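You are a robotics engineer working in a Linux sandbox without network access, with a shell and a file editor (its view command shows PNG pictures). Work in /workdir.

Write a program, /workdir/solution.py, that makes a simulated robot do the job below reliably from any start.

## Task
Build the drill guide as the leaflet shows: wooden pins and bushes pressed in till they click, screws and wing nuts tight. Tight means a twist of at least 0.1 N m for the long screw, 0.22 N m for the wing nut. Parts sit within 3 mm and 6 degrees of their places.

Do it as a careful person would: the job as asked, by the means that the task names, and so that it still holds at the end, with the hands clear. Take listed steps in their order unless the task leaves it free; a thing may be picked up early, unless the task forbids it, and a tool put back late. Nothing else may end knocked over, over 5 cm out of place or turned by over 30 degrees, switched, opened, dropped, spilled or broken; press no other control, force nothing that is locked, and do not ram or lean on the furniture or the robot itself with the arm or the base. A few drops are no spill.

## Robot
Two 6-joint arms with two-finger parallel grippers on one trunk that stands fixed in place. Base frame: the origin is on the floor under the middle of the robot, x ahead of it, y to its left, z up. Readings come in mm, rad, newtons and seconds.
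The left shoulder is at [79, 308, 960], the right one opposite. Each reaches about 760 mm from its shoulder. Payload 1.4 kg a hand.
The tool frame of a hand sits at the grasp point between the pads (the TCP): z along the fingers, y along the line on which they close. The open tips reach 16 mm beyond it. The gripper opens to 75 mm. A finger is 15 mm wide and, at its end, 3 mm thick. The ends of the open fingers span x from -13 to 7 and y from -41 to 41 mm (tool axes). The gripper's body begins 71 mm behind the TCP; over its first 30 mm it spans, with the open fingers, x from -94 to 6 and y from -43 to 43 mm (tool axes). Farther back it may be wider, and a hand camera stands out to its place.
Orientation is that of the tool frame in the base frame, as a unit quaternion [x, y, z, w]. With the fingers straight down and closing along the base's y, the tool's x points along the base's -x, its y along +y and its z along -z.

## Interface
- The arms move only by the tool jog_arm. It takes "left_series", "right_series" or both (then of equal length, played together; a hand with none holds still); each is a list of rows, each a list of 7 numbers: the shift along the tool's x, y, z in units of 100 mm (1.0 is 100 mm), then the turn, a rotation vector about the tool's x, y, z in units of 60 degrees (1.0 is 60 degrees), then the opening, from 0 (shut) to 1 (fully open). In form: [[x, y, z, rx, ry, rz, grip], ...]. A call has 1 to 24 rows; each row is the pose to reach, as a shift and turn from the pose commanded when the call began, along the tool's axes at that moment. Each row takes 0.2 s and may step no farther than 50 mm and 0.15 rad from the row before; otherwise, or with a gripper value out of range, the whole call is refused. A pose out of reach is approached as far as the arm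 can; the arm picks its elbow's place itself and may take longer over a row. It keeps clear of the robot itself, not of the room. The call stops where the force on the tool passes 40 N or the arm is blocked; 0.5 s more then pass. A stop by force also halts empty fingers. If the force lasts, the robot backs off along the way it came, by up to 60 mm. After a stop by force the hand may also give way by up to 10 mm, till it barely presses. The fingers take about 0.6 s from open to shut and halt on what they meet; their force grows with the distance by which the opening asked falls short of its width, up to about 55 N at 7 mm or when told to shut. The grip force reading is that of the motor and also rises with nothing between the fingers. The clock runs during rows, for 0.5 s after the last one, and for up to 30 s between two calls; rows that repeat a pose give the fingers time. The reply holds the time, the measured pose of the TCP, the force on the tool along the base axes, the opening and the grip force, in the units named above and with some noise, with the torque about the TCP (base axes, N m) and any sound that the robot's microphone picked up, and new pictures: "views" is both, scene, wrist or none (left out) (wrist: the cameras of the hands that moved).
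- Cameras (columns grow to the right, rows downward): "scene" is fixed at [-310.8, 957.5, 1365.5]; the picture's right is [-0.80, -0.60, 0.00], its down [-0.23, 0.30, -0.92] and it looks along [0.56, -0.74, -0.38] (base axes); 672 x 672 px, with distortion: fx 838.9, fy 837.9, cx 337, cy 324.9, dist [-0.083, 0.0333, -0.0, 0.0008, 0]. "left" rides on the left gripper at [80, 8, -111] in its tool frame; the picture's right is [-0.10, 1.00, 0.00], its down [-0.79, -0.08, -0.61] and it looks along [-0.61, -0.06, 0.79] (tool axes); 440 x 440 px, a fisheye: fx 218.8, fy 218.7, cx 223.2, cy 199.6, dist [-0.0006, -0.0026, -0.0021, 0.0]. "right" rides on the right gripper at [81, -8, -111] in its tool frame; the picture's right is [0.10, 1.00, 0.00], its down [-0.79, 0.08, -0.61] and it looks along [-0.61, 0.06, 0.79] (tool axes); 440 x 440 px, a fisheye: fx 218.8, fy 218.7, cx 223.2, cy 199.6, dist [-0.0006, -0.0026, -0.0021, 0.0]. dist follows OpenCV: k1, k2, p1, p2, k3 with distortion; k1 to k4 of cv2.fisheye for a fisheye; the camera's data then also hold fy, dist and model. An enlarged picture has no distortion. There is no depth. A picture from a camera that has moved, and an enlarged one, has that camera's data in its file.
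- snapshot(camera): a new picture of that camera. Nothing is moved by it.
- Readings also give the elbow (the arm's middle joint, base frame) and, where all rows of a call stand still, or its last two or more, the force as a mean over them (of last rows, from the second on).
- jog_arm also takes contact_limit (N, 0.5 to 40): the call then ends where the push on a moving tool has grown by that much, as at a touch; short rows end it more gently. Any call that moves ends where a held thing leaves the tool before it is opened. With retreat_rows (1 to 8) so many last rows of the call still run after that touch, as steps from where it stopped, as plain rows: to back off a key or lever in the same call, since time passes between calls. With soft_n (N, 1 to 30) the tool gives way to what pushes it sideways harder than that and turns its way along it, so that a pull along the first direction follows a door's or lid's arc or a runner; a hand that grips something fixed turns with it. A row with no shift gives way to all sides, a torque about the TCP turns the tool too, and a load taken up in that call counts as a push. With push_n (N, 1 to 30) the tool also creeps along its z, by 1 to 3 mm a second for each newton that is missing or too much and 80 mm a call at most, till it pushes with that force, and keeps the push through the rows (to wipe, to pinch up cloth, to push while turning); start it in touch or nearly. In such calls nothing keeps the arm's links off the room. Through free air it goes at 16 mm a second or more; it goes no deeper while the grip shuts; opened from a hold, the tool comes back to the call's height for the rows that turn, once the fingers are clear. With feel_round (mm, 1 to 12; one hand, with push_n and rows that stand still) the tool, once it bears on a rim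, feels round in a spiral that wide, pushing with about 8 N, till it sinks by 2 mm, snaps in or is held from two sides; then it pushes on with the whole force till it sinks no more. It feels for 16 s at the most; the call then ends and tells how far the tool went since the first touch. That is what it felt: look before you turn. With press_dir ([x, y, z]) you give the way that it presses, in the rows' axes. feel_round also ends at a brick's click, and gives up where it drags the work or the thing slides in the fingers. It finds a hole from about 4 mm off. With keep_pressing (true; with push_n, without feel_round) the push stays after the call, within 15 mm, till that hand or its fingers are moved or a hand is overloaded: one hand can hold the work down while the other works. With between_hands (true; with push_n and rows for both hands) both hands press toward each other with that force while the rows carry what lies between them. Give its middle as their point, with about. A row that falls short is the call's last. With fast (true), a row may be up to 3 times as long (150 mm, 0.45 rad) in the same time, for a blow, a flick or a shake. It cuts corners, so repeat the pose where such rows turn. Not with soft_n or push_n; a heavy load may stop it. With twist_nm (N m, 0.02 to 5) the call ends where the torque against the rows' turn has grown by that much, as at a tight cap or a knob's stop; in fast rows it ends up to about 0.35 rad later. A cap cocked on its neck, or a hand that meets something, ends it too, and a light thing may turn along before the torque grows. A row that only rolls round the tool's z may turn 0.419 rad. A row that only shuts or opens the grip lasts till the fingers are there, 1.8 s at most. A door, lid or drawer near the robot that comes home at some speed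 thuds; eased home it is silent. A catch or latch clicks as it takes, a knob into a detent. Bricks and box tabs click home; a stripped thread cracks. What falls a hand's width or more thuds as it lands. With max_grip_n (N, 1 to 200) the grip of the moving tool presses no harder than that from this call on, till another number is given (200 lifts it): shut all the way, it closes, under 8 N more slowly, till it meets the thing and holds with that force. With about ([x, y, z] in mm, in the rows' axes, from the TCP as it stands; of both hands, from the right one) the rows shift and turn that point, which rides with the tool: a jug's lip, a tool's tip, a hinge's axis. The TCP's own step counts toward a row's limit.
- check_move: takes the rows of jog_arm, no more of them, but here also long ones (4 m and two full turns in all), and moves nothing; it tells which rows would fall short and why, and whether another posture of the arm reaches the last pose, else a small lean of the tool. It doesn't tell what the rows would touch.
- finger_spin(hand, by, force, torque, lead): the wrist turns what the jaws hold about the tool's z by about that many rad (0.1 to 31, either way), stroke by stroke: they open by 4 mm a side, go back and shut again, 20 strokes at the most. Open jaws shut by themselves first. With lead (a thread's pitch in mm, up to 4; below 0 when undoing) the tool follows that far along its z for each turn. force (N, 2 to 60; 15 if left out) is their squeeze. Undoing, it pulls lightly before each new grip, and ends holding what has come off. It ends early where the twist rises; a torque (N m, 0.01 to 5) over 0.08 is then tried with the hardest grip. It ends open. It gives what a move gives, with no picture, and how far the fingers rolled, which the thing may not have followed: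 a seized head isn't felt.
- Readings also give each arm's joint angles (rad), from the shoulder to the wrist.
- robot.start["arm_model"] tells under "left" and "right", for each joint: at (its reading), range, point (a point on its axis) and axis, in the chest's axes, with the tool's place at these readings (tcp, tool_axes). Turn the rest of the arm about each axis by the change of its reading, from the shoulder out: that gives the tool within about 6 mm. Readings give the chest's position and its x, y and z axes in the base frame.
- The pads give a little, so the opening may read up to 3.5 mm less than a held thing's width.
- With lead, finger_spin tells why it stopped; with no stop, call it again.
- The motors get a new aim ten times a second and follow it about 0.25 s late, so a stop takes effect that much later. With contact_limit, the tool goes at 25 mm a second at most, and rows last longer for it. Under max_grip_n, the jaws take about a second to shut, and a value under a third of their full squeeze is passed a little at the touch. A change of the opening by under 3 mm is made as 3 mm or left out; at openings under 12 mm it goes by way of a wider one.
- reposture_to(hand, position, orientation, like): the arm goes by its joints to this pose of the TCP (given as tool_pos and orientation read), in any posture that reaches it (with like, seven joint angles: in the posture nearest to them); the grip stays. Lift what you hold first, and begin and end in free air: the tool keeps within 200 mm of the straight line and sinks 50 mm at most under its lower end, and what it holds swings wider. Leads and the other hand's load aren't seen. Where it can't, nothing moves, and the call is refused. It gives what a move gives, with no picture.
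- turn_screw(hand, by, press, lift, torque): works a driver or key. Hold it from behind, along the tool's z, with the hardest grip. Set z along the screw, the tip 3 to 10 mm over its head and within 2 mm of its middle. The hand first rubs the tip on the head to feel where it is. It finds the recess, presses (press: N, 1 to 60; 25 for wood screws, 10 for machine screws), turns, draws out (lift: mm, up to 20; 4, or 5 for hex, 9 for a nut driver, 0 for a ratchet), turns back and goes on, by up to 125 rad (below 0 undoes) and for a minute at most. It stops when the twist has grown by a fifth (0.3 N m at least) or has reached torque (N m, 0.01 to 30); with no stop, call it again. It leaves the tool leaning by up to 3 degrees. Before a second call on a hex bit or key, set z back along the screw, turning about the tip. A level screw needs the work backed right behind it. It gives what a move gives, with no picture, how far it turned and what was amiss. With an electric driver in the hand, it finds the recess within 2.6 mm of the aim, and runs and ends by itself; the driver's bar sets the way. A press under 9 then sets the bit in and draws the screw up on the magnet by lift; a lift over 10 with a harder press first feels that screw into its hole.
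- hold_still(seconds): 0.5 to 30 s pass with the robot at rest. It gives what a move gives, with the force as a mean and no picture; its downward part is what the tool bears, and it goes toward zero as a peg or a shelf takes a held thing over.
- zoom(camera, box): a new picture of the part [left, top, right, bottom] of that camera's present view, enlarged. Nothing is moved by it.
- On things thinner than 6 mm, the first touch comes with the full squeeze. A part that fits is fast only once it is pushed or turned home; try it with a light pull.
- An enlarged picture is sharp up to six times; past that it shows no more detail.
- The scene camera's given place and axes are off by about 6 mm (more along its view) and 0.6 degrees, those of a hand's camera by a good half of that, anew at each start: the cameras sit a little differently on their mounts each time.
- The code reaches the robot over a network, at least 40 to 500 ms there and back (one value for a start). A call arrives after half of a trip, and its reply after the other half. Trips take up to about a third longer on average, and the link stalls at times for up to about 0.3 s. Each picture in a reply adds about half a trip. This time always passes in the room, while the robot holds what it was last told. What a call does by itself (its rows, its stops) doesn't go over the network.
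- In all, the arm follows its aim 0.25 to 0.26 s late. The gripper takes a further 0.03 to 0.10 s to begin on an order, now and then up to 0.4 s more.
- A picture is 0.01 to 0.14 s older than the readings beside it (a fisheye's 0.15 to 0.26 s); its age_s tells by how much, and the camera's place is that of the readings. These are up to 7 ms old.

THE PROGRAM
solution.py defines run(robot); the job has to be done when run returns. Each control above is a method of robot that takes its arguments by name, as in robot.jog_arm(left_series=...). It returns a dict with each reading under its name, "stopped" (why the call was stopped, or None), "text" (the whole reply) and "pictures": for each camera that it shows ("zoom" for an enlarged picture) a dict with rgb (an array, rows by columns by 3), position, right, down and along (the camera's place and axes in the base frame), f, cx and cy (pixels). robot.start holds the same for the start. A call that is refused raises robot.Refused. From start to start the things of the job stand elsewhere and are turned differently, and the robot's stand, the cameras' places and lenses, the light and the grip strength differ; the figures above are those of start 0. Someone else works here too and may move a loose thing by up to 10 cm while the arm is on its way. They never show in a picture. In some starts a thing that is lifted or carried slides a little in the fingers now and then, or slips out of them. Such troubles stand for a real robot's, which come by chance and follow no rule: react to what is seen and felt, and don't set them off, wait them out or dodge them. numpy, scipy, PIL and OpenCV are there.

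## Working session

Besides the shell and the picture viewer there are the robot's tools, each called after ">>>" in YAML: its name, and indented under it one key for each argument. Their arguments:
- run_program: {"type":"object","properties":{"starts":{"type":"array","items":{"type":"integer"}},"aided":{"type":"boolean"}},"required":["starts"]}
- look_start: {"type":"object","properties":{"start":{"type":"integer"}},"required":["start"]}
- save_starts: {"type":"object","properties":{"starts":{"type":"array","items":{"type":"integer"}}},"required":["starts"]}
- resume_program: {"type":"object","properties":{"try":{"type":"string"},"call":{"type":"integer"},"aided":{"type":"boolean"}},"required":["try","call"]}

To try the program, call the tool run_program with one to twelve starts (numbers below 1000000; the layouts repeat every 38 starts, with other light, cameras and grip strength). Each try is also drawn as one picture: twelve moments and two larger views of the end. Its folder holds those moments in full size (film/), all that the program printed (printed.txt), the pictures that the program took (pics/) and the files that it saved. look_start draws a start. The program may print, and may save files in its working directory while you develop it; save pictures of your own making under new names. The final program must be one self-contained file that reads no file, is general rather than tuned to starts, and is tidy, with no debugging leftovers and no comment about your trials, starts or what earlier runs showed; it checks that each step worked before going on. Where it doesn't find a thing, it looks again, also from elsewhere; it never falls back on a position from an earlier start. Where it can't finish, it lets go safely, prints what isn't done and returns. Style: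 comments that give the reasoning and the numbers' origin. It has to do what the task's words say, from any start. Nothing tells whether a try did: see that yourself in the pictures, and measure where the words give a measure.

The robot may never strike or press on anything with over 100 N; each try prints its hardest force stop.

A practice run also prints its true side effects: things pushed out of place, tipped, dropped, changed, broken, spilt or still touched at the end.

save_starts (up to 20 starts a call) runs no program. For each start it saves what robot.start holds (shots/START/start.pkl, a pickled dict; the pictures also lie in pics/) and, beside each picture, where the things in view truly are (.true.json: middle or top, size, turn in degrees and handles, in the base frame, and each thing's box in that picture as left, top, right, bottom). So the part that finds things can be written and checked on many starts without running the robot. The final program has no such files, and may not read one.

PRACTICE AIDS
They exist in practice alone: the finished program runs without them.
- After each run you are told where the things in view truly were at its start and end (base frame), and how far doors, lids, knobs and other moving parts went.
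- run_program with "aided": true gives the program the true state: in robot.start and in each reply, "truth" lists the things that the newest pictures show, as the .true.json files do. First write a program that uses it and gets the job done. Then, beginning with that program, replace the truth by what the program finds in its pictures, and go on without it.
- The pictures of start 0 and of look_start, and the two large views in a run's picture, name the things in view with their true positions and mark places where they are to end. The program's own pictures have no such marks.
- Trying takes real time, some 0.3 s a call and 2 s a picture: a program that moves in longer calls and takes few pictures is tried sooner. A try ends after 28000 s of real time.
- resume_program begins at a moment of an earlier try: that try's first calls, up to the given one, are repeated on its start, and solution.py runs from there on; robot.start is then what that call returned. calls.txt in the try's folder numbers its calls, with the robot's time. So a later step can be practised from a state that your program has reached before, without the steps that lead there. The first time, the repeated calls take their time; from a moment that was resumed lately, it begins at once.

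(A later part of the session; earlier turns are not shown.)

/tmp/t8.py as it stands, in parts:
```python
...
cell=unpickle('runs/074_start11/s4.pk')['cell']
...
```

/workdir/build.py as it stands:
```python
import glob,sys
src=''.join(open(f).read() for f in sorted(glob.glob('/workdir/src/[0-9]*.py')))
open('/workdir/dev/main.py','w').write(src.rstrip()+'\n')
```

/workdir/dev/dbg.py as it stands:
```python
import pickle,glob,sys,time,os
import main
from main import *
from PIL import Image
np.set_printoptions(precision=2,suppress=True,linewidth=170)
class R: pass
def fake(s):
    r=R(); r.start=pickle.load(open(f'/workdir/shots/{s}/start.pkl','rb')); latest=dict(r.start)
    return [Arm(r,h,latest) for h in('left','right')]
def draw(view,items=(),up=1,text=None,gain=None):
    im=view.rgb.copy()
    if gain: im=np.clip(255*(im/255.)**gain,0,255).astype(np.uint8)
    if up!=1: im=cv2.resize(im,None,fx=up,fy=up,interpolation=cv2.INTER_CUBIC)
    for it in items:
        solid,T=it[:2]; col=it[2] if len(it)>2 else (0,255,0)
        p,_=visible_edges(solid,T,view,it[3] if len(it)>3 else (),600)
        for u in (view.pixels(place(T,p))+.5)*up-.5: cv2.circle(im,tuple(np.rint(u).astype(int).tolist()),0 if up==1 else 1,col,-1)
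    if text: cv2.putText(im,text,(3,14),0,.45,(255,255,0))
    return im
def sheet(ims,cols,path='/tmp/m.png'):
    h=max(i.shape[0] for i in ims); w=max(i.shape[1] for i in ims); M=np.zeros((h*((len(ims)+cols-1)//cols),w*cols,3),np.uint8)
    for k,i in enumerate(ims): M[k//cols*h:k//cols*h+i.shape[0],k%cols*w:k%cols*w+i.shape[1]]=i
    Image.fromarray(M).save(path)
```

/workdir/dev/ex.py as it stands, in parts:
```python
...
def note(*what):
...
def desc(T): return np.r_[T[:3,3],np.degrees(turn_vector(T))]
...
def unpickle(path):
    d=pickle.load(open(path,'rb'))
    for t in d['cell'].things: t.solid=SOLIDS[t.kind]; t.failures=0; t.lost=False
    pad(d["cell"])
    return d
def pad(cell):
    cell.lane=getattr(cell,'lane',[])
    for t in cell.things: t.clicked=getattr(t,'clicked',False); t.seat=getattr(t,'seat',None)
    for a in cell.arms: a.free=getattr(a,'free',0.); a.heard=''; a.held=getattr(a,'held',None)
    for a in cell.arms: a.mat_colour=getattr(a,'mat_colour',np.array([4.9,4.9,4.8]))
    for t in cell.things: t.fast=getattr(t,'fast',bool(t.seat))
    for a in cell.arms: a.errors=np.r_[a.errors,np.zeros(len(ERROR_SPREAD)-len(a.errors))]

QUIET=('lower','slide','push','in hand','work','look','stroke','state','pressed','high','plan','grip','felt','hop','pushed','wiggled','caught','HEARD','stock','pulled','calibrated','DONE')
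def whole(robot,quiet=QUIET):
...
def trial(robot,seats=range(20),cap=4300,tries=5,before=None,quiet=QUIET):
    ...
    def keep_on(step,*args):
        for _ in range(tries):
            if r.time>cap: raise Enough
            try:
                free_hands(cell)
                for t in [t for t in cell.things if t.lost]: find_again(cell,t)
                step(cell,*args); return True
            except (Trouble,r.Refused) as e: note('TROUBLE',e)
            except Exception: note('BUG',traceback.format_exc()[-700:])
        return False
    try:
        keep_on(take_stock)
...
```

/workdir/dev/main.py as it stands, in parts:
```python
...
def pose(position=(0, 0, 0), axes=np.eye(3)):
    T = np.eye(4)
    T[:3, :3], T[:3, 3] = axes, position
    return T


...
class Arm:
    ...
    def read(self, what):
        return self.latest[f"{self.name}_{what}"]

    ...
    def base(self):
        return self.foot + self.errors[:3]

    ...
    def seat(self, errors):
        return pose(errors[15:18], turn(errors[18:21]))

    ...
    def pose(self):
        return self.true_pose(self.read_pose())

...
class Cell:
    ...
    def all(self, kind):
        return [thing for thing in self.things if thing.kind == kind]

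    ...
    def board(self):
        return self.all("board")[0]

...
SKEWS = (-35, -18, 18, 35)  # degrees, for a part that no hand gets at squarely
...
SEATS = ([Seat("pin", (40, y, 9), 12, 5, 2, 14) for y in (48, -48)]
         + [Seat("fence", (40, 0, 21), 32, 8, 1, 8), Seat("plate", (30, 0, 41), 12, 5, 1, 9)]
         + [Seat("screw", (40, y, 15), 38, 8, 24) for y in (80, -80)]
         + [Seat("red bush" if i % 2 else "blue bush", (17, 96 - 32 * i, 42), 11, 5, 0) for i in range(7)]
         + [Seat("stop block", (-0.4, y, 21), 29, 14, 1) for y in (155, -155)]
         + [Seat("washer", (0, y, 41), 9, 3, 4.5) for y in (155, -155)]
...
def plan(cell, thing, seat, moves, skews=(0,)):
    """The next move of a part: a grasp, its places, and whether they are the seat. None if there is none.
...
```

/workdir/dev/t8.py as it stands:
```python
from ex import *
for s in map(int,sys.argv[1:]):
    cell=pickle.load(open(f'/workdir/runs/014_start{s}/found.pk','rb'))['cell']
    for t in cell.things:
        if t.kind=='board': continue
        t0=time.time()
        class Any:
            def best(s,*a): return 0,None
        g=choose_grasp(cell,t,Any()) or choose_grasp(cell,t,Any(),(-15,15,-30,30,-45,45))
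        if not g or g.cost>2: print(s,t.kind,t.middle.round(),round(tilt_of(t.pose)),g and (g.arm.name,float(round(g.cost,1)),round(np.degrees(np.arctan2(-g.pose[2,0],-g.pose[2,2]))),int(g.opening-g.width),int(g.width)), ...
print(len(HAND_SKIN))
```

```bash
cd /workdir && cat src/60_parts.py src/88_search.py src/90_job.py; cat dev/dry.py
```

```text
# ======================================================================================
# Finding the loose parts
# ======================================================================================

# The tilts (degrees from upright) at which each kind can rest: on an end, on its side,
# on head and tip, or leaning on something.
TILTS = {
    "blue bush": (0, 25, 48, 72, 90, 180), "red bush": (0, 25, 48, 72, 90, 180),
    "index pin": (0, 30, 55, 75, 90, 180), "screw": (86, 70, 100), "pin": (90, 0),
    "wing nut": (90, 0, 60, 115), "stop block": (0,), "washer": (0, 30), "fence": (0,), "plate": (0,),
}
PAINTED = {"blue bush", "red bush", "index pin", "stop block"}
ROUND = {"blue bush", "red bush", "index pin", "screw", "pin", "washer"}


def floor_at(cell, points, *without):
    """The height of what lies under each point: table, mat, or a slab lying on the mat."""
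    on_mat = (points[:, 0] > MAT_X[0]) & (points[:, 1] > MAT_Y[0]) & (points[:, 1] < MAT_Y[1])
    height = np.where(on_mat, MAT, TABLE)
    for thing in cell.things:
        if thing.kind in ("board", "fence", "plate") and thing not in without:
            corners = thing.solid.parts[0]
            local = place(inverse(thing.pose), points)
            top = thing.pose[2, 3] + corners[:, 2].max()
            above = (abs(local[:, :2]) < corners[:, :2].max(0)).all(1) & (points[:, 2] > top - 6)
            height = np.where(above, np.maximum(height, top), height)
    return height


def let_down(cell, kind, T, *without):
    """A part's pose moved straight up or down till it touches what it lies on."""
    for x, y, z in WASHER_PLACES:
        if kind == "washer" and np.hypot(T[0, 3] - x, T[1, 3] - y) < 14 and abs(T[2, 2]) > 0.95:
            return shifted(T, Z * (z - T[2, 3]))
    floor = floor_at(cell, place(T, SOLIDS[kind].middle[None]), *without)[0]
    return shifted(T, Z * (floor - place(T, SOLIDS[kind].corners)[:, 2].min()))


def resting(cell, kind, middle, tilt, yaw, *without, roll=0):
    """A part rolled about its z axis, tilted about its y axis, turned (degrees), and let down at a place."""
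    axes = Rotation.from_euler("ZYZ", (yaw, tilt, roll), degrees=True).as_matrix()
    return let_down(cell, kind, pose(middle, axes) @ pose(-SOLIDS[kind].middle), *without)


def rest_poses(cell, kind, middle, *without):
    """All the ways in which a part may rest about a place."""
    step = {"screw": 5, "stop block": 6}.get(kind, 15)
    poses = []
    for tilt in TILTS[kind]:
        level = tilt % 180 == 0
        yaws = [0] if level and kind in ROUND else range(0, 180 if level else 360, step)
        rolls = (0, -18, 18) if (kind, tilt) == ("wing nut", 90) else (0,)  # it rolls till a wing touches
        poses += [resting(cell, kind, middle, tilt, yaw, *without, roll=roll) for yaw in yaws for roll in rolls]
    return poses


def tilt_of(T):
    return np.degrees(np.arccos(np.clip(T[2, 2], -1, 1)))


def resting_freedom(kind, T, rays):
    """How a resting part's pose is uncertain. Along the rays it may move to make up for its size."""
    turns = [] if kind in ROUND else [0.15 * Z]
    if 10 < tilt_of(T) < 170:
        tipping = unit(np.cross(Z, T[:3, 2]))
        turns = [0.15 * Z, 0.1 * tipping] if kind in ROUND else [0.15 * Z, 0.01 * tipping, 0.03 * T[:3, 2]]
    return freedom((4 * X, 4 * Y, *rays), turns)


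def neighbours(cell, thing, middle, reach=70):
    """What may hide a part at this place, for `cover`."""
    near = [other for other in cell.things if other is not thing
            and np.linalg.norm(other.middle - middle) < other.solid.radius + reach]
    return [(other.solid, other.pose) for other in near] + [(RACK_SHAPES, np.eye(4))]


def painted(kind, logs, glare=0.0):
    """Where colours (logarithms of red, green and blue) are those of a kind's paint or wood."""
    red, green, blue = np.moveaxis(logs, -1, 0)
    return {"blue bush": np.minimum(blue - red - 0.45, blue - green - 0.15),
            "index pin": np.minimum(green - blue - 0.65, 0.4 - red + green),
            "pin": np.minimum(red - blue - 0.25, green)}.get(kind, red - green - 0.55) > -glare


def sureness(kind, T, support, views, cover):
    """0 to 1: the support of a pose, less where little of the part shows or its colour is missing."""
    solid, shares, colours = SOLIDS[kind], [], []
    for view in views:
        edges = solid.edges(place(inverse(T), view.eye))[0]
        shares.append(len(visible_edges(solid, T, view, cover, len(edges) + 1)[0]) / len(edges))
        if kind in PAINTED:
            head = solid.parts[-1]
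            points = place(T, np.vstack([head.mean(0) + (head - head.mean(0)) * (s, s, 0.9) for s in (0.55, 0.85)]))
            seen = view.shows(points) & ~screened(place(inverse(T), points), place(inverse(T), view.eye), solid.pieces[:-1])
            for other, there in cover:
                seen &= ~screened(place(inverse(there), points), place(inverse(there), view.eye), other.pieces)
            columns, rows = np.rint(view.pixels(points[seen])).astype(int).T
            colours += list(painted(kind, np.log(view.rgb[rows, columns] + 8.0), glare=0.25))
    colour = np.sum(colours) / (len(colours) + 1) if kind in PAINTED else 1
    return support * np.sqrt(min(np.mean(shares) / 0.8, 1)) * min(0.15 + colour, 1)


def recognise(cell, kind, middle, views, shifts, thing=None):
    """The rest pose near a place that the pictures bear out best, and how sure that is."""
    solid, cover = SOLIDS[kind], neighbours(cell, thing, middle)
    others = cell.obstacles(thing)

    def refined(T):
        # A part's size in a picture is a poor guide to its range (3 % are 4 mm): what it rests on tells that.
        ray = unit(sum(unit(middle - view.eye) for view in views))
        T, support = fit(solid, T, views, resting_freedom(kind, T, [ray]), 2, cover)
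        if 0.5 < tilt_of(T) < 12:  # nothing rests at so slight a tilt
            return refined(let_down(cell, kind, swung(T, place(T, solid.middle), np.cross(T[:3, 2], Z)), thing))
        farther = (let_down(cell, kind, T, thing) - T)[2, 3] / ray[2]
        rests = shifted(T, ray * farther)
        # The camera's place is good to some 3 mm, so the part may seem that far inside something.
        inside = max(-others.clearance(place(rests, solid.skin)) - 3, 0)
        balanced = kind == "wing nut" and abs(T[2, 1]) < 0.15 and tilt_of(T) > 75  # level wings are rare
        return rests, sureness(kind, T, support, views, cover) - 0.08 * inside - 0.03 * max(abs(farther) - 6, 0) - 0.04 * balanced

    guesses = search(solid, rest_poses(cell, kind, middle, thing), views, shifts, cover, keep=12)
    if thing:
        guesses += search(solid, [let_down(cell, kind, thing.pose, thing)], views, shifts, cover)
    return max(map(refined, guesses), key=lambda result: result[1])


def peaks(values, spacing, least, most):
    """The highest values of a plan, a spacing apart, with their places."""
    values, found = values.copy(), []
    while len(found) < most and values.max() > least:
        i, j = np.unravel_index(values.argmax(), values.shape)
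        found.append((values[i, j], np.array([PLAN_X[i], PLAN_Y[j], 0])))
        cv2.circle(values, (int(j), int(i)), spacing, 0, -1)
    return found


def disc(size):
    return cv2.getStructuringElement(cv2.MORPH_ELLIPSE, (size, size))


def gleams(plan, seen):
    """0 to 1 for bare metal: it is bluer than the mat, and has narrow highlights, as no shadow has."""
    # What runs on for 70 mm along x or y is the mat's edge or grain, so it is taken away.
    odd = [plan - median_filter(plan[::2, ::2], size).repeat(2, 0).repeat(2, 1)[:, :len(PLAN_Y)]
           for size in ((35, 1, 1), (1, 35, 1))]
    hue = np.min([cv2.GaussianBlur(d @ (-0.4, -0.6, 1), (0, 0), 0.8) for d in odd], 0)
    narrow = cv2.morphologyEx(np.float32(np.where(seen, plan[..., 1], 3)), cv2.MORPH_TOPHAT, disc(9))
    highlight = np.min([narrow] + [abs(d[..., 1]) for d in odd], 0)
    seen = seen & (PLAN_X[:, None] > MAT_X[0] + 1) & (PLAN_Y > MAT_Y[0] + 3) & (plan @ (-1, 0, 1) < 0.5)
    return np.float32(np.clip(np.maximum(hue, 0) / 0.07 + highlight / 0.3 - 0.2, 0, 1) * seen)


def likely_places(cell, kind, views, most, slab=None):
    """Where a plan of the mat, or of a slab's top, shows a kind's colour or, for bare metal, a gleam of its shape."""
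    level = slab.pieces[0][:, 2].max() if slab else MAT
    known = [piece for thing in cell.things for piece in thing.pieces if piece[:, 2].max() > level + 1]
    plan, seen = mosaic(views, level + (4 if kind == "screw" else 10), known + FURNITURE)
    if slab:
        seen &= distance_plan(slab.pieces[:1]) < 1
    return [(likeness, point + Z * (level + 10)) for likeness, point in likely_cells(kind, plan * seen[..., None] if slab else plan, seen, most)]


def likely_cells(kind, plan, seen, most):
    if kind in ("wing nut", "washer"):
        return peaks(cv2.GaussianBlur(gleams(plan, seen), (0, 0), 7), 28, 0.15, most)
    if kind == "screw":
        values, streaks = gleams(plan, seen), []
        x, y = np.mgrid[-20:21, -20:21]
        for yaw in np.radians(np.arange(0, 180, 12)):
            along, across = abs(x * np.cos(yaw) + y * np.sin(yaw)), abs(y * np.cos(yaw) - x * np.sin(yaw))
            bar, flanks = (along < 17) & (across < 2.6), (along < 14) & (across > 6) & (across < 12)
            streaks.append(cv2.filter2D(values, -1, np.float32(bar / bar.sum() - 1.5 * flanks / flanks.sum())))
        return peaks(np.max(streaks, 0), 22, 0.12, most)
    colour = painted(kind, plan)
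    # Stop blocks and red bushes differ in size: only a block, its hole filled, holds a 31 mm disc.
    wide = cv2.morphologyEx(np.uint8(binary_fill_holes(colour)), cv2.MORPH_OPEN, disc(31))
    colour = wide if kind == "stop block" else colour & (cv2.dilate(wide, disc(25)) == 0)
    size = 12 if kind == "stop block" else 5
    return peaks(cv2.GaussianBlur(np.float32(colour), (0, 0), size), 3 * size, 0.2, most)


def best_views(views, point, count=3):
    around = point + circle(12, 0, count=6)
    merit = [view.shows(around).mean() ** 2 * view.scale(point) * unit(view.eye - point)[2] for view in views]
    return [views[i] for i in np.argsort(merit)[::-1][:count] if merit[i] > 0.6 * max(merit) > 0]


def find_parts(cell, kind, count, views, on_slabs=False):
    """Up to `count` parts of a kind that the cell does not know of yet, the clearest first."""
    found, places = [], likely_places(cell, kind, views, count + 3)
    for slab in (thing for thing in cell.things if on_slabs and thing.kind in SLABS):
        places += likely_places(cell, kind, views, 2, slab)
    for likeness, middle in places:
        chosen = best_views(views, middle)
        if chosen:
            T, support = recognise(cell, kind, middle, chosen, grid(10, 1.5))
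            found.append((likeness * support, T))
    things = []
    for _, T in sorted(found, key=lambda result: -result[0]):
        thing = Thing(kind, T)
        if all(np.linalg.norm(thing.middle - other.middle) > 14 for other in things + cell.things):
            things.append(thing)
    return things[:count]


# ======================================================================================
# Looking for what is missing
# ======================================================================================

def look_from(cell, point, height, swing=0):
    """Brings a hand over a point, if it can the nearer one and turned aside by `swing` degrees. Returns its arm."""
    arms = sorted(cell.arms, key=lambda arm: np.linalg.norm(point - arm.base()))
    for arm, aside in itertools.product(arms, (0, -45, 45, -90, 90)):
        T = cell.viewpoint(arm, *(point + height * Z), np.degrees(heading(point - arm.base())) + swing + aside, 10)
        if T is not None:
            cell.travel(arm, T, 75)
            return arm
    raise NoWay(f"no camera gets a view of the place {point.round()}")


def views_round(cell, point):
    """Pictures of all within 12 cm of a point. The camera trails the fingers, so they go beyond it."""
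    points = [np.clip(point + (x, y, 0), (400, -490, MAT), (600, 400, MAT)) for x, y in ((-10, 0), (40, 75), (110, 0), (40, -75))]
    return [look_from(cell, point, 110).snapshot() for point in points]


def work_shape(cell):
    """The board with the slabs that are built onto it, as one shape."""
    slabs = [thing for thing in cell.things if thing is cell.board or thing.seat and thing.kind in SLABS]
    return Solid.joined([(thing.solid, inverse(cell.board.pose) @ thing.pose) for thing in slabs])


def seek_work(cell, views):
    """Looks for the board at its known place and up to 10 cm from there."""
    board, solid = cell.board, work_shape(cell)
    held = [(arm.held.solid, arm.pose() @ arm.hold) for arm in cell.arms if arm.held]
    riders = [thing for thing in cell.things if thing.seat and thing.kind not in SLABS]

    def best(guesses):
        fits = [slab_fit(solid, T, views, held + [(thing.solid, T @ inverse(board.pose) @ thing.pose) for thing in riders], 4)
                for T in search(solid, guesses, views, grid(18, 3), held, keep=4, most=120)]
        return max(fits, key=lambda result: result[1])

    T, support = best([board.pose @ flat_pose(0, 0, 0, yaw) for yaw in np.radians((-3, -1.5, 0, 1.5, 3))])
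    if support < 0.6:
        far = best([board.pose @ flat_pose(*point, yaw) for point in grid(90, 30) for yaw in np.radians(np.arange(-12, 13, 3))])
        T, support = far if far[1] > support + 0.1 else (T, support)
    note("seek", (views[0], solid, T), support, (T - board.pose)[:3, 3], np.degrees(heading(T[:3, 0])))
    if support > SURE_SLAB:
        cell.move(board, T)


def slab_guesses(cell, slab, views):
    """Poses of a slab, the best borne out first: by its colour or its holes, and where it last was."""
    if slab.kind == "plate":
        found = [[find_pattern(view, dark_spots(view), PLATE_HOLES, top + 12, 9) for view in views] for top in (MAT, MAT + 21)]
        rough = [commonest([T for T, *_ in filter(None, level)]) for level in found if any(level)]
    else:
        rough = [T for T in [find_slab(views, slab.kind)] if T is not None]
    settled = [settle_slab(work_shape(cell) if slab is cell.board else slab.solid, T, views) for T in rough + [slab.pose]]
    return [T for T, _ in sorted(settled, key=lambda result: -result[1])]


def look_for(cell, thing, views):
    """Moves a thing to where the pictures show one that is not known. Each such place is checked from close by."""
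    if thing.kind in SLABS:
        guesses = slab_guesses(cell, thing, views)
    else:
        holders = [pose(point) for point in HOLDERS.get(thing.kind, ()) if np.hypot(*(thing.middle - point)[:2]) < 30]
        guesses = holders + [found.pose for found in find_parts(cell, thing.kind, 4, views, on_slabs=True)]
    for T in guesses:
        cell.move(thing, T)
        # Of many places that are tried, one may well look a little like the part. A pin has little contrast.
        if look_at(cell, look_from(cell, thing.middle, 100 if thing.kind in SLABS else 45), thing, 0.4 if thing.kind == "pin" else 0.55):
            thing.lost = False
            return True
    return False


def fallen_in(cell, thing):
    """Whether a part that was lost over the seat that is to be filled next is in that seat."""
    for seat in [seat for seat in SEATS if all(other.seat is not seat for other in cell.things)][:1]:
        home, last = cell.board.pose @ seat.local, thing.pose
        if seat.kind == thing.kind and np.hypot(*(thing.middle - home[:3, 3])[:2]) < 20:
            thing.seat, thing.pose = seat, nearest_alike(thing.kind, home, last)
            thing.lost = False
            if measure(cell, look_from(cell, thing.middle, 45), thing) is not None:
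                return True
            thing.seat, thing.pose, thing.lost = None, last, True
    return False


def find_again(cell, thing):
    """Looks round a lost thing's last place, then everywhere. A part that is not found is struck off."""
    views = views_round(cell, thing.middle)
    if read_plan(distance_plan(cell.board.pieces), thing.middle) < 40:  # it may be the board that has moved
        seek_work(cell, views)
    if fallen_in(cell, thing):
        return
    if thing is not cell.board:
        cell.things.remove(thing)
    if not (look_for(cell, thing, views) or look_for(cell, thing, tour(cell))):
        raise Trouble(f"the {thing.kind} is nowhere to be seen")
    if thing is not cell.board:
        cell.things.append(thing)


def next_part(cell, seat):
    """The loose part that is likely to get to a seat most easily. If none is known, one is looked for."""
    things = [thing for thing in cell.all(seat.kind) if not thing.seat]
    if not things:
        things = [Thing(seat.kind, cell.board.pose)]
        if not look_for(cell, things[0], tour(cell)):
            raise Trouble(f"no {seat.kind} is to be seen")
        cell.things += things
    goal = place(cell.board.pose, seat.local[:3, 3])
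    return min(things, key=lambda thing: 200 * thing.failures + 2 * min(tilt_of(thing.pose), 90) + np.linalg.norm(thing.middle - goal))


# ======================================================================================
# The job
# ======================================================================================

def take_stock(cell):
    """Calibrates the arms and finds the parts. Pins and washers are first looked for in their holders."""
    cell.things = []
    for arm in cell.arms:
        arm.errors = 0 * arm.errors
        arm.anchor()
    views, fingers = survey(cell)
    cell.things = [Thing(kind, T) for kind, T in calibrate(cell, views, fingers).items()]
    cell.things += [Thing(kind, pose(point)) for kind, points in HOLDERS.items() for point in points]
    # The plainest first: what is known is left out of the search for the rest.
    for kind in ("stop block", "blue bush", "red bush", "index pin", "wing nut", "screw"):
        cell.things += find_parts(cell, kind, sum(seat.kind == kind for seat in SEATS), views)
    note("stock", -1, [(t.kind, *t.middle.round().tolist(), round(tilt_of(t.pose))) for t in cell.things], cell)


def height_in_seat(cell, thing, arm=None):
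    """How high a part stands over its seat. It is looked at from several sides before it counts as lost."""
    for swing in (0, -40, 40) if arm is None else (None, 0, -40, 40):
        if swing is not None:
            arm = look_from(cell, thing.middle, 45, swing)
        height = measure(cell, arm, thing)
        if height is not None:
            return height
    thing.seat = None
    raise Lost(thing, "is not in its seat")


def put_in(cell, thing, seat):
    """Sets a part loosely into a seat. Returns how high it stands there."""
    arm, target = deliver(cell, thing, seat)
    setting, arm.heard = Setting(cell, arm, seat, target), ""
    if not any(setting.set_in() for _ in range(3)):
        thing.failures += 1
        raise Trouble(f"the {seat.kind} does not go in")
    let_go(cell, arm, arm.width() + 12)
    thing.seat, thing.clicked, thing.failures = seat, "snap" in arm.heard, 0
    thing.pose = nearest_alike(seat.kind, cell.board.pose @ seat.local, thing.pose)
    return height_in_seat(cell, thing, arm)


def build_in(cell, seat):
    """Fills a seat and makes its part fast. Called again after trouble, it goes on where it was."""
    seated = [thing for thing in cell.things if thing.seat is seat]
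    thing = seated[0] if seated else next_part(cell, seat)
    height = height_in_seat(cell, thing) if seated else put_in(cell, thing, seat)
    if seat.kind not in SLABS and not thing.clicked and (height > 11 or np.hypot(*(thing.middle - seat.mouth(cell))[:2]) > 2.5):
        note("astray", height, thing.middle - seat.mouth(cell))
        height = put_in(cell, thing, seat)  # it hangs on an edge or stands beside its hole: no push would help
    if seat.kind == "screw":
        done = height < 11 and tighten_screw(cell, thing)
    elif seat.kind == "wing nut":
        done = tighten_nut(cell, thing)
    elif seat.kind == "pin" or "bush" in seat.kind:
        height = height if thing.clicked else press(cell, thing, min(32 + 7 * thing.failures, 46))
        # A click may have gone unheard: a part that lies flush after three hard pushes is home.
        done = thing.clicked or thing.failures >= 2 and height < 1
    else:
        done = height < 1.5 or press(cell, thing, min(12 + 8 * thing.failures, 28)) < 2.5
    if not done:
        thing.failures += 1
        raise Trouble(f"the {seat.kind} is not home")
    thing.fast, thing.pose = True, nearest_alike(seat.kind, cell.board.pose @ seat.local, thing.pose)


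def free_hands(cell):
    """Puts down what the hands hold, and opens them where they are shut on something fixed."""
    for arm in cell.arms:
        thing = arm.held
        if thing and arm.width() < 1.5:
            thing.pose, thing.lost, arm.held = let_down(cell, thing.kind, arm.pose() @ arm.hold, thing), True, None
        if arm.held:
            arm.rise(32)  # it may be in a hole or over a stud
            set_aside(cell, arm)
        elif arm.opening == 0:
            let_go(cell, arm, arm.width() + 12)


def persist(cell, robot, step, *arguments):
    """Does a step. After trouble the hands are freed, lost things are found, and it is begun anew."""
    cell.caution, cell.left.barred, cell.right.barred = 1.0, [], []
    for _ in range(12):
        try:
            free_hands(cell)
            for thing in [thing for thing in cell.things if thing.lost]:
                find_again(cell, thing)
            step(cell, *arguments)
            return True
        except (Trouble, robot.Refused) as trouble:
            print(f"Trouble: {trouble}")
            note("TROUBLE", trouble)
            if isinstance(trouble, NoWay):
                cell.caution *= 0.6
    return False


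def stand_clear(cell):
    for arm in cell.arms:
        cell.park(arm)


def run(robot):
    cell, undone = Cell(robot), list(SEATS)
    if persist(cell, robot, take_stock):
        for seat in SEATS:
            # The board is drawn near before the first step, and again once fence and plate are on it.
            if seat is SEATS[0] or seat is SEATS[4]:
                persist(cell, robot, bring_board)
                cell.lane = []
            if not persist(cell, robot, build_in, seat):
                break
            undone.remove(seat)
            note("DONE", SEATS.index(seat), seat.kind, cell)
    for thing in cell.things:
        thing.lost = False
    persist(cell, robot, stand_clear)
    print(f"Not done: {', '.join(seat.kind for seat in undone)}." if undone else "The drill guide is built.")
"""offline dry run of the planner with ideal moves"""
import sys; sys.path.insert(0,'/workdir/dev')
from ex import *
def fake(cell):
    for a in cell.arms: a.here=cell.home(a); a.opening=75
    Arm.pose=lambda a:a.here
    Arm.width=lambda a:a.opening if not a.held else a.span
    def follow(a,poses,**k): a.here=poses[-1]
    Arm.follow=follow
    main.look_at=lambda *a:True
    def take(cell,thing,g):
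        a=g.arm; a.opening=g.opening; cell.travel(a,shifted(g.pose,HOVER*Z)); a.held,a.hold,a.span,a.taken_from=thing,g.hold,g.width,thing.pose; a.opening=0; a.here=shifted(g.pose,28*Z); return True
    def put_down(cell,a,target,opening):
        t=a.held; cell.travel(a,shifted(target@inverse(a.hold),10*Z)); a.held=None; a.opening=opening; a.here=shifted(a.here,12*Z)
        print('    move',t.kind,t.middle.round(),round(tilt_of(t.pose)),'->',place(target,t.solid.middle).round(),round(tilt_of(target)),a.name[0]); t.pose=target
        if t.kind in RIGHTS_ITSELF and 0.1<tilt_of(t.pose)<35: t.pose=let_down(cell,t.kind,swung(t.pose,t.pose[:3,3],unit(np.cross(t.pose[:3,2],Z))*np.radians(tilt_of(t.pose))),t)
    def pull(cell,stud,shift):
        b=cell.board; start=place(b.pose,stud); a,T=reach_for(cell,start,10*Z,22,onward=shift); a.opening=22; cell.travel(a,shifted(T,30*Z))
        cell.move(b,towed(b.pose,stud,start+shift)); a.here=shifted(T,shift+22*Z)
        print('    pull',stud[1],shift.round(),a.name[0],round(lean_of(T)),'slack %.2f'%a.slack(T),'->',b.pose[:2,3].round(),round(np.degrees(heading(b.pose[:3,0]))))
    main.take,main.put_down,main.pull=take,put_down,pull
if __name__=='__main__':
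  full=sys.argv[1]=='full'; STATE['quiet']=() if full else ('plan',)
  for s in sys.argv[2:]:
    cell=unpickle(f'/workdir/runs/014_start{s}/found3.pk')['cell']; fake(cell); t0=time.time()
    print('START',s,'feet',cell.left.base().round(),'excess %.0f'%beyond_reach(cell,cell.board.pose),'goal',work_place(cell)[:2,3],'%.0f'%beyond_reach(cell,work_place(cell)))
    try:
        for i,seat in enumerate(SEATS):
            if i in (0,4): bring_board(cell); print('  board',cell.board.pose[:2,3].round(),'excess %.0f'%beyond_reach(cell,cell.board.pose),'%.0fs'%(time.time()-t0))
            if not full and i>=4: break
            t=next_part(cell,seat)
            if full or i in(2,3):
                a,target=deliver(cell,t,seat); cell.travel(a,shifted(target@inverse(a.hold),(seat.travel+14)*Z)); a.held=None; a.opening=a.span+12
            else: target=seat.poses(cell)[0]
            t.pose,t.seat=target,seat
            if full and seat.kind=='wing nut': print('    stroke',len(stroke_for(cell,t,place(target,5*Z),48,180,np.array([-1.0,0,17]))[1])*STEP)
            if full and seat.kind=='screw': print('    stroke',len(stroke_for(cell,t,place(target,38*Z),20,160)[1])*STEP)
        print('  OK %.0fs'%(time.time()-t0))
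    except Trouble as e: print('  TROUBLE',e)
```

```bash
cd /workdir && python - <<'E'
import re
p='dev/ex.py'; s=open(p).read()
s=s.replace("""    cell.lane=getattr(cell,'lane',[])
""","""    cell.lane=getattr(cell,'lane',[]); cell.caution=getattr(cell,'caution',1.0)
    for a in cell.arms: a.barred=getattr(a,'barred',[])
""")
s=s.replace("'calibrated','DONE')","'calibrated','DONE','floor','fence','astray')")
s=s.replace("""        for _ in range(tries):
            if r.time>cap""","""        cell.caution,cell.left.barred,cell.right.barred=1.0,[],[]
        for _ in range(tries):
            if r.time>cap""")
s=s.replace("""            except (Trouble,r.Refused) as e: note('TROUBLE',e)
""","""            except (Trouble,r.Refused) as e:
                note('TROUBLE',e)
                if isinstance(e,NoWay): cell.caution*=0.6
""")
open(p,'w').write(s)
E
python build.py; export OMP_NUM_THREADS=1; (timeout 500 python dev/dry.py full 0 13 2>&1 | grep -v plan | tail -50) & (timeout 500 python dev/dry.py full 1 19 2>&1 | grep -v plan | tail -50); wait; cat /tmp/cal.py; cat /tmp/t8.py
```

```text
    move blue bush [352.  36. 753.] 0 -> [ 440. -502.  752.] 0 r
    move index pin [348.  77. 763.] 0 -> [ 415. -402.  762.] 0 r
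    move fence [ 455. -112.  752.] 0 -> [ 330. -115.  752.] 0 r
    pull 155.0 [-51.  -1.   0.] l 25 slack 0.47 -> [ 525. -112.] 9
    pull -155.0 [-89.  -5.   0.] r 15 slack 0.51 -> [ 480. -116.] -8
    pull 155.0 [-41.   3.   0.] l 15 slack 0.47 -> [ 460. -115.] 0
  board [ 460. -115.] excess -2 2s
    move pin [525. 288. 764.] 0 -> [465. 123. 764.] 0 l
  board [ 460. -115.] excess -2 8s
    stroke 165.0
    stroke 165.0
    move red bush [599. 148. 753.] 0 -> [465. 123. 752.] 0 l
    move blue bush [599. 212. 753.] 0 -> [465. 123. 752.] 0 l
    move red bush [500. 320. 753.] 0 -> [465. 123. 752.] 0 l
    move blue bush [454. 331. 753.] 0 -> [465. 123. 752.] 0 l
    move wing nut [ 383. -468.  749.] 91 -> [ 540. -427.  755.] 28 r
    stroke 187.5
    move wing nut [ 506. -514.  749.] 90 -> [ 540. -452.  755.] 28 r
    stroke 187.5
  OK 30s
START 13 feet [-37. 201. 957.] excess 205 goal [ 395. -135.] 40
    move stop block [ 405. -361.  752.] 0 -> [ 390. -402.  752.] 0 r
    move blue bush [341.  53. 753.] 0 -> [465.  98. 752.] 0 l
    pull 155.0 [-18.  -2.   0.] l 40 slack 0.45 -> [ 561. -114.] 3
    pull -155.0 [-18.  -2.   0.] r 40 slack 0.36 -> [ 552. -116.] 0
    move plate [ 385. -112.  748.] 0 -> [ 340. -135.  748.] 0 r
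    move fence [ 455. -112.  752.] 0 -> [ 398. -135.  752.] 0 l
    pull 155.0 [-48.  -6.   0.] l 35 slack 0.40 -> [ 528. -120.] 9
    pull -155.0 [-54.  -6.   0.] r 35 slack 0.33 -> [ 501. -124.] -1
    pull 155.0 [-9. -1.  0.] l 25 slack 0.41 -> [ 496. -125.] 0
    move plate [ 340. -135.  748.] 0 -> [ 457. -125.  769.] 0 l
    move fence [ 398. -135.  752.] 0 -> [ 330. -135.  752.] 0 r
    pull -155.0 [-50.  -5.   0.] r 25 slack 0.46 -> [ 471. -132.] -9
    pull 155.0 [-67.  -1.   0.] l 25 slack 0.46 -> [ 437. -134.] 4
    pull -155.0 [-21.  -0.   0.] r 15 slack 0.45 -> [ 427. -134.] 0
  board [ 427. -134.] excess 68 3s
    pull 155.0 [-32.  -1.   0.] l 15 slack 0.60 -> [ 410. -134.] 6
    pull -155.0 [-31.  -2.   0.] r 15 slack 0.55 -> [ 395. -135.] 0
  board [ 395. -135.] excess 40 11s
    stroke 135.0
    stroke 165.0
    move blue bush [432. 241. 753.] 40 -> [440.  98. 752.] 0 l
    move stop block [ 390. -402.  752.] 0 -> [365.  98. 752.] 0 r
    move stop block [ 536. -474.  752.] 0 -> [ 390. -402.  752.] 0 r
    move wing nut [ 358. -500.  749.] 92 -> [ 415. -377.  750.] 90 r
    move wing nut [ 415. -377.  750.] 90 -> [415.  98. 755.] 28 r
    stroke 187.5
    move wing nut [ 457. -523.  749.] 90 -> [ 440. -502.  755.] 28 r
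    stroke 187.5
  OK 40s
START 1 feet [163. 301. 964.] excess 2 goal [ 565. -110.] -4
  board [ 570. -112.] excess 2 1s
    move pin [525. 288. 764.] 0 -> [532. -12. 785.] 0 l
  board [ 570. -112.] excess 2 8s
    stroke 165.0
    stroke 165.0
    move blue bush [329. 162. 753.] 0 -> [440. -27. 752.] 0 l
    move blue bush [335. 220. 753.] 0 -> [440. -52. 752.] 0 l
    move blue bush [337. 305. 753.] 0 -> [440.  -2. 752.] 0 l
    move stop block [ 363. -304.  752.] 0 -> [ 415. -127.  752.] 0 r
    move stop block [ 356. -367.  752.] 0 -> [ 415. -152.  752.] 0 r
    move wing nut [ 582. -380.  750.] 92 -> [ 440. -227.  755.] 28 r
    stroke 187.5
    move wing nut [ 577. -490.  750.] 88 -> [ 540. -502.  755.] 28 r
    stroke 187.5
  OK 96s
START 19 feet [149. 201. 960.] excess 29 goal [ 540. -120.] -0
    pull -155.0 [-18.  -5.   0.] r 15 slack 0.48 -> [ 561. -117.] -3
    pull 155.0 [-19.  -2.   0.] l 15 slack 0.68 -> [ 551. -119.] 0
  board [ 551. -119.] excess 9 1s
  board [ 551. -119.] excess 9 3s
    stroke 165.0
    stroke 165.0
    move wing nut [ 631. -336.  749.] 90 -> [ 415. -352.  754.] 14 r
    move wing nut [ 418. -352.  752.] 0 -> [390.  98. 752.] 0 r
    stroke 187.5
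    move wing nut [ 420. -467.  750.] 89 -> [ 590. -477.  755.] 28 r
    stroke 187.5
  OK 30s
import sys,glob,re; sys.path.insert(0,'/workdir/dev')
from ex import *
import main
np.set_printoptions(precision=2)
def fingers_of(run,cell):
    d='/workdir/runs/'+run
    fs=sorted(glob.glob(d+'/pics/*zoom.png'),key=lambda f:int(os.path.basename(f).split('_')[0]))[:6]
    L=open(d+'/log.txt').read().split('\n'); ws=[]
    for i,l in enumerate(L):
        if len(ws)<6 and re.match(r'\d+ zoom',l): ws.append(float(re.search(r' w=([\d.]+)',L[i-1]).group(1)))
    out=[]
    for a,k in ((cell.left,0),(cell.right,3)):
        seq=iter(range(k,k+3)); cur={}
        def grip(o,seq=seq,cur=cur): cur['i']=next(seq); return ws[cur['i']]
        def close_up(p,m,a=a,cur=cur): return load_view(a,fs[cur['i']][:-4],ws[cur['i']])
        a.grip=grip; a.close_up=close_up
        out+=finger_sightings(a)
    return out
def recal(run):
    cell,views=survey_views(run)
    old=[a.errors.copy() for a in cell.arms]
    for a in cell.arms: a.errors=np.r_[old[0][:2],np.zeros(len(ERROR_SPREAD)-2)]
    fingers=fingers_of(run,cell)
    for v in views: v.update()
    poses=calibrate(cell,views,fingers)
    return cell,views,fingers,poses,old
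if __name__=='__main__':
  for run in sys.argv[1:]:
    t=time.time(); cell,views,fingers,poses,old=recal(run)
    print(run,time.time()-t,{k:(T[:2,3].round(1).tolist(),round(np.degrees(heading(T[:3,0])),1)) for k,T in poses.items()})
    for a,o in zip(cell.arms,old):
        e=a.errors; print(' ',a.name[0],'foot',e[:3],'zero',np.degrees(e[3:9]),'sag',e[9:15]*1000,'cam',e[15:18],np.degrees(e[18:21]),'tilt',np.degrees(e[21:23]))
import sys; sys.path.insert(0,'/workdir/dev')
from ex import *
cell=unpickle('runs/074_start11/s4.pk')['cell']
for t in cell.things:
    if t.seat: t.seat=[s for s in SEATS if s.kind==t.kind and np.allclose(s.local[:2,3],t.seat.local[:2,3])][0]
t=[t for t in cell.all('screw') if not t.seat][0]; print(t.middle,t.pose[:3,2],cell.board.pose[:3,3],[a.base() for a in cell.arms])
ob=cell.obstacles(t)
for sk in((0,),SKEWS):
    tools,parts,widths,costs=candidates(t,sk); floor=MAT
    a=lowest_of_hand(tools,widths,12)>floor; b=ob.under_body(tools); print(len(tools),a.sum(),(a&b).sum())
    for arm in cell.arms:
        s=strain(arm,tools); ok=np.nonzero(a&b&np.isfinite(s))[0]; print(arm.name,np.isfinite(s).sum(),len(ok))
        r=[(round(ob.around(arm,tools[i],widths[i]+6),1),round(ob.around(arm,shifted(tools[i],20*Z),widths[i]+6),1),round(lean_of(tools[i])),round(np.degrees(heading(tools[i][:3,1]))-90),widths[i],round(s[i],1)) for i in ok]
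        print(str(sorted(r)[::-1][:8]).replace('np.float64',''))
print(choose_grasp(cell,t,stands_aside(cell,t,t.pose)),choose_grasp(cell,t,stands_aside(cell,t,t.pose),SKEWS))
```

```bash
cd /workdir && cat src/55_survey.py
```

```text
# ======================================================================================
# The survey: where the arms stand, and how their readings are off
# ======================================================================================

# Hand poses (x, y, z, yaw, lean) that between them see all the mat from some 200 mm, and
# that spread each joint over the angles at which it will work.
VIEWPOINTS = {
    "left": [(410, 330, 850, 15, 0), (500, 340, 850, -10, 22), (440, 228, 830, 90, -28), (440, 190, 870, 75, 25),
             (505, 200, 845, 0, 18), (400, 228, 825, 0, 48), (400, 170, 850, -10, -5), (470, 200, 825, -60, 45),
             (440, 200, 880, -95, -25), (510, 70, 850, -20, 20), (400, 20, 850, -25, 5), (430, -30, 825, -110, -25),
             (450, 40, 870, -80, 30), (470, -20, 870, -35, 22), (560, -40, 825, -40, 35),
             (600, 10, 845, -25, 15), (550, -140, 840, -45, 15)],
    "right": [(400, -470, 850, -15, 0), (520, -460, 850, 0, 20), (480, -420, 825, -10, 45), (515, -340, 850, 10, 15),
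              (400, -330, 850, 15, 0), (400, -250, 825, 0, 48), (440, -170, 880, -70, 30), (440, -150, 830, -90, -28),
              (400, -200, 880, 80, -15), (560, -200, 825, 20, 35), (530, -160, 870, 5, 30), (590, -90, 845, 25, 15),
              (410, -90, 860, 30, 5), (450, -20, 870, 25, 20), (400, 60, 870, 55, 10), (440, 200, 830, 70, 35)],
}


def adjust(arms, sightings, poses):
    """Fits the arms' errors, and the flat poses of the loose things, to all sightings at once.

    A sighting is (view, name, points, pixels, normals, weights): points of the thing `name`
    (one in `poses`, the "bench" or the "hand") were seen at these pixels, measured along the
    normals. The spread of the errors is the prior. Returns the median miss in pixels.
    """
    size = len(ERROR_SPREAD)
    first = {key: i * size for i, key in enumerate(arms)}
    first.update({name: len(arms) * size + 3 * i for i, name in enumerate(poses)})
    prior = np.diag(np.r_[np.ones(len(arms) * size), np.full(3 * len(poses), 1e-6)])
    for i in range(2 * len(arms) - 2):  # both arms stand on one trunk: their feet shift alike, within 8 mm
        prior[np.ix_([i, size + i], [i, size + i])] += (ERROR_SPREAD[i] / 8) ** 2 * np.array([[1, -1], [-1, 1]])
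    nudges = [flat_pose(*step[:2], 0, step[2] / 100) for step in 0.001 * np.eye(3)]
    for _ in range(8):
        errors = np.concatenate([arm.errors / ERROR_SPREAD for arm in arms] + [np.zeros(3 * len(poses))])
        normal_matrix, gradient, misses, cameras = prior.copy(), prior @ errors, [], {}
        for view, name, points, pixels, normals, weights in sightings:
            if view not in cameras:
                varied = view.arm.errors + 0.001 * np.eye(size + 1, size, -1) * ERROR_SPREAD
                cameras[view] = [inverse((np.eye(4) if name == "hand" else view.arm.flange(view.q, view.torques, e))
                                         @ view.arm.mount @ view.arm.seat(e)) for e in varied]
            T = poses.get(name, np.eye(4))
            variants = [back @ T for back in cameras[view]] + [cameras[view][0] @ T @ nudge for nudge in nudges]
            miss, *others = (((project(view.lens, place(V, points)) - pixels) * normals).sum(1) for V in variants)
            slope = np.zeros((len(miss), len(prior)))
            slope[:, first[view.arm]:first[view.arm] + size] = (others[:size] - miss).T / 0.001
            if name in poses:
                slope[:, first[name]:first[name] + 3] = (others[size:] - miss).T / 0.001
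            trust = weights / np.sqrt(1 + (miss / 0.5) ** 2)  # a far miss is likely a mismatch
            normal_matrix += slope.T * trust @ slope
            gradient += slope.T * trust @ miss
            misses.append(miss)
        change = -np.linalg.solve(normal_matrix, gradient)
        for arm in arms:
            arm.errors = arm.errors + change[first[arm]:first[arm] + size] * ERROR_SPREAD
        for name in poses:
            x, y, yaw = change[first[name]:first[name] + 3]
            poses[name] = poses[name] @ flat_pose(x, y, 0, yaw / 100)
    return np.median(abs(np.concatenate(misses)))


def hole_sighting(view, name, holes, pixels):
    """Hole centres as a sighting: each is measured across and down the picture."""
    return (view, name, np.repeat(holes, 2, 0), np.repeat(pixels, 2, 0),
            np.tile(np.eye(2), (len(holes), 1)), np.full(2 * len(holes), 4.0))


def find_bench(cell):
    """Looks for the racks from above all tall things; that tells roughly where the arms stand."""
    arm = cell.left
    for x, y in ((400, 230), (440, 300), (350, 130), (440, 130), (350, 350)):
        arm.follow(arm.line(pose((x, y, 965), hand_axes(0, 3)), 40), wait=3)
        view = arm.snapshot()
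        found = find_pattern(view, dark_spots(view), RACK_HOLES, RACK_HOLES[0, 2], 7, yaw_limit=0.5)
        if found:
            adjust([arm], [hole_sighting(view, "bench", *found[1:])], {})
            cell.right.errors[:2] = arm.errors[:2]
            return
    raise Trouble("the racks are nowhere to be seen")


def commonest(poses):
    """The pose that most of the others agree with."""
    return max(poses, key=lambda A: sum(gap(A, B)[0] < 25 and gap(A, B)[1] < 0.2 for B in poses))


def find_slab(views, kind):
    """The rough pose of the board (pale wood) or the fence (dark wood), from a plan of its colour."""
    solid = SOLIDS[kind]
    red, green, blue = cv2.GaussianBlur(mosaic(views, MAT + 20)[0], (0, 0), 1.5).transpose(2, 0, 1)
    # Both woods are at least 0.12 redder than the mat; paint is far redder still.
    wood, dark = (red - blue > 0.07) & (red - green < 0.4), red - 1.15 * green > 0.14
    likely = wood & (dark if kind == "fence" else ~dark)
    likely = cv2.resize((likely & (PLAN_Y < 330)).astype(np.float32), None, fx=0.5, fy=0.5, interpolation=cv2.INTER_AREA)
    x, y = np.mgrid[-200:201:2, -200:201:2]
    best = []
    for yaw in np.radians(np.arange(-45, 45, 1.5)):
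        beyond = np.maximum(abs(x * np.cos(yaw) + y * np.sin(yaw)) - solid.high[0],
                            abs(y * np.cos(yaw) - x * np.sin(yaw)) - solid.high[1])
        template = np.where(beyond < 0, 1, np.where(beyond < 14, -0.8, 0)).astype(np.float32)
        score = cv2.filter2D(likely, -1, template, borderType=cv2.BORDER_CONSTANT) / (beyond < 0).sum()
        i, j = np.unravel_index(score.argmax(), score.shape)
        best.append((score[i, j], PLAN_X[2 * i], PLAN_Y[2 * j], MAT, yaw))
    return flat_pose(*max(best)[1:]) if max(best)[0] > 0.3 else None


def settle_slab(solid, T, views):
    """A slab's pose from a rough one, and how well the pictures bear it out."""
    guesses = [T @ flat_pose(0, 0, 0, yaw) for yaw in np.radians(np.arange(-5, 5.1, 1))]
    T = search(solid, guesses, views, grid(16, 2), most=200)[0]
    return fit(solid, T, views, freedom((5 * X, 5 * Y), (0.03 * Z,)), 3)


def edge_sightings(view, poses, rough):
    """Matches the edges of all big things. rough: first shift the whole scene onto the picture."""
    solids = {"bench": (BENCH, np.eye(4)), **{name: (SOLIDS[name], T) for name, T in poses.items()}}
    offset = np.eye(4)
    if rough:
        scene = Solid.joined(solids.values())
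        scene.middle = view.eye + 180 * view.pose[:3, 2]
        offset = search(scene, [offset], [view], grid(24, 2, *view.pose[:3, :2].T), most=400)[0]
        offset = fit(scene, offset, [view], freedom(4 * np.eye(3), 0.02 * np.eye(3)), 4)[0]
    sightings = []
    for name, (solid, T) in solids.items():
        cover = [(other, offset @ there) for other, there in solids.values() if other is not solid]
        points, normals = visible_edges(solid, offset @ T, view, cover, 400)
        near = view.scale(place(T, points)) > 0.6
        points, normals = points[near], normals[near]
        if len(points) >= 8:
            pixels = view.pixels(place(offset @ T, points))
            way, worth = nearest_edges(view, pixels, normals, 1.5)
            sightings.append((view, name, points, pixels + way[:, None] * normals, normals, 0.7 * worth ** 2))
    return sightings


def finger_sightings(arm):
    """The fingertips at two openings: the known way between them tells how far off they are."""
    sightings, offset = [], np.eye(4)
    for opening in (14, 45, 75):
        # Their rounded corners make the tips look shorter than they are.
        tips = Solid([piece - (0.7, 0, 2.5) for piece in finger_pieces(arm.grip(opening))[::3]], spacing=0.6)
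        tips.samples = tips.samples[tips.samples[:, 2] > -6]
        view = arm.close_up(place(arm.pose(), tips.samples[:, :3]), 8)
        T = search(tips, [view.tool @ offset], [view], grid(2 if sightings else 10, 0.7, *view.pose[:3, :2].T), None)[0]
        T, support = fit(tips, T, [view], freedom(4 * np.eye(3)), 2, None)
        if support < 0.4:
            raise Trouble(f"the {arm.name} camera does not show its fingertips")
        offset = inverse(view.tool) @ T
        points, normals = visible_edges(tips, T, view, None)
        pixels = view.pixels(place(T, points))
        way, worth = nearest_edges(view, pixels, normals, 1.5)
        sightings.append((view, "hand", points, pixels + way[:, None] * normals, normals, worth ** 2))
    return sightings


def tour(cell, arms=None):
    """Pictures from all over the mat."""
    views = []
    for arm in arms or cell.arms:
        for viewpoint in VIEWPOINTS[arm.name]:
            T = cell.viewpoint(arm, *viewpoint)
            if T is not None:
                cell.travel(arm, T, 75)
                views.append(arm.snapshot())
    return views


def survey(cell):
    """Takes pictures all over the mat, and of the fingertips against the pale board."""
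    find_bench(cell)
    views, fingers = [], []
    for arm in cell.arms:
        views += tour(cell, [arm])
        cell.travel(arm, cell.viewpoint(arm, 500, 60 * arm.side - 112, 850, -25 * arm.side, 15))
        fingers += finger_sightings(arm)
    return views, fingers


def calibrate(cell, views, fingers):
    """Calibrates both arms: first on the patterns of holes, then on all edges of the big things.

    Returns the poses of board, fence and plate.
    """
    sightings, plates = [], []
    for view in views:
        spots = dark_spots(view)
        racks = find_pattern(view, spots, RACK_HOLES, RACK_HOLES[0, 2], 7, yaw_limit=0.3)
        plate = find_pattern(view, spots, PLATE_HOLES, MAT + 12, 9)
        if racks and np.linalg.norm(place(racks[0], RACK_HOLES[5, :3]) - RACK_HOLES[5, :3]) < 60:
            sightings.append(hole_sighting(view, "bench", *racks[1:]))
        if plate:
            sightings.append(hole_sighting(view, "plate", *plate[1:]))
            plates.append(plate[0])
    poses = {"plate": commonest(plates)} if plates else {}
    adjust(cell.arms, sightings + fingers, poses)
    for view in views:
        view.update()
    for arm in cell.arms:
        arm.mat_colour = mat_colour([view for view in views if view.arm is arm])
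    for kind in ("board", "fence"):
        T = find_slab(views, kind)
        if T is not None:
            poses[kind] = settle_slab(SOLIDS[kind], T, views)[0]
    for rough in (True, True, False, False):
        sightings = [sighting for view in views for sighting in edge_sightings(view, poses, rough)]
        miss = adjust(cell.arms, sightings + fingers, poses)
        for view in views:
            view.update()
    note("calibrated", miss, cell.left.errors[:3], cell.right.errors[:3], [slab_fit(SOLIDS[k], T, views)[1].round(2) for k, T in poses.items()])
    for kind in SLABS:
        if kind not in poses or slab_fit(SOLIDS[kind], poses[kind], views)[1] < 0.4:
            raise Trouble(f"the {kind} is nowhere to be seen")
    return poses
```

```bash
cd /workdir && export OMP_NUM_THREADS=1; (python /tmp/cal.py 074_start1 074_start13 074_start6 074_start9 2>&1 | grep calibrated) & 
cat > /tmp/t9.py <<'E'
import sys; sys.path.insert(0,'/workdir/dev')
from ex import *
cell=unpickle('runs/074_start11/s4.pk')['cell']
for t in cell.things:
    if t.seat: t.seat=[s for s in SEATS if s.kind==t.kind and np.allclose(s.local[:2,3],t.seat.local[:2,3])][0]
t=[t for t in cell.all('screw') if not t.seat][0]; print(t.middle,t.pose[:3,2],cell.board.pose[:3,3],[a.base() for a in cell.arms])
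for c in (1,0.6,0.36,0.216,0.13):
    cell.caution=c; t0=time.time()
    s=plan(cell,t,SEATS[5],0) or plan(cell,t,SEATS[5],0,SKEWS)
    print(c,s and (s[0].arm.name,desc(s[0].pose),s[0].cost,s[2]),time.time()-t0)
E
python /tmp/t9.py; python /tmp/cal.py 074_start19 074_start12 2>&1 | grep calibrated; wait
```

```text
[631.  103.3 747.3] [-0.7  0.7  0.1] [ 500.3 -118.3  742.2] [array([111.1, 199.6, 957.4]), array([ 101.4, -402.4,  959.2])]
[] plan screw [631.  103.3 747.3] 83 []
[] plan screw [631.  103.3 747.3] 83 []
1 None 2.3401262760162354
[] plan screw [631.  103.3 747.3] 83 []
[] plan screw [631.  103.3 747.3] 83 []
0.6 None 2.239164352416992
[] plan screw [631.  103.3 747.3] 83 []
[] plan screw [631.  103.3 747.3] 83 []
0.36 None 2.2509729862213135
[] plan screw [631.  103.3 747.3] 83 []
[] plan screw [631.  103.3 747.3] 83 []
0.216 None 2.571401357650757
[] plan screw [631.  103.3 747.3] 83 []
[] plan screw [631.  103.3 747.3] 83 []
0.13 None 2.4976253509521484
[] calibrated 0.36 [ 88.35 -98.53  -2.68] [  91.64 -104.07   -0.16] [np.float64(0.75), np.float64(0.68), np.float64(0.69)]
[] calibrated 0.49 [ -51.19 -104.99   -5.87] [ -38.03 -101.24   -5.07] [np.float64(0.71), np.float64(0.64), np.float64(0.7)]
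[] calibrated 0.48 [102.83   1.16  -1.41] [110.31   2.38  -2.14] [np.float64(0.74), np.float64(0.63), np.float64(0.72)]
[] calibrated 0.44 [-94.82 -98.39 -10.51] [-111.13  -99.96   -7.66] [np.float64(0.78), np.float64(0.62), np.float64(0.67)]
[] calibrated 0.41 [91.82 -3.13  0.36] [106.49  -5.76  -2.02] [np.float64(0.78), np.float64(0.68), np.float64(0.73)]
[] calibrated 0.42 [-8.76 49.15 -2.5 ] [ 3.08 50.97 -3.56] [np.float64(0.77), np.float64(0.64), np.float64(0.71)]
```

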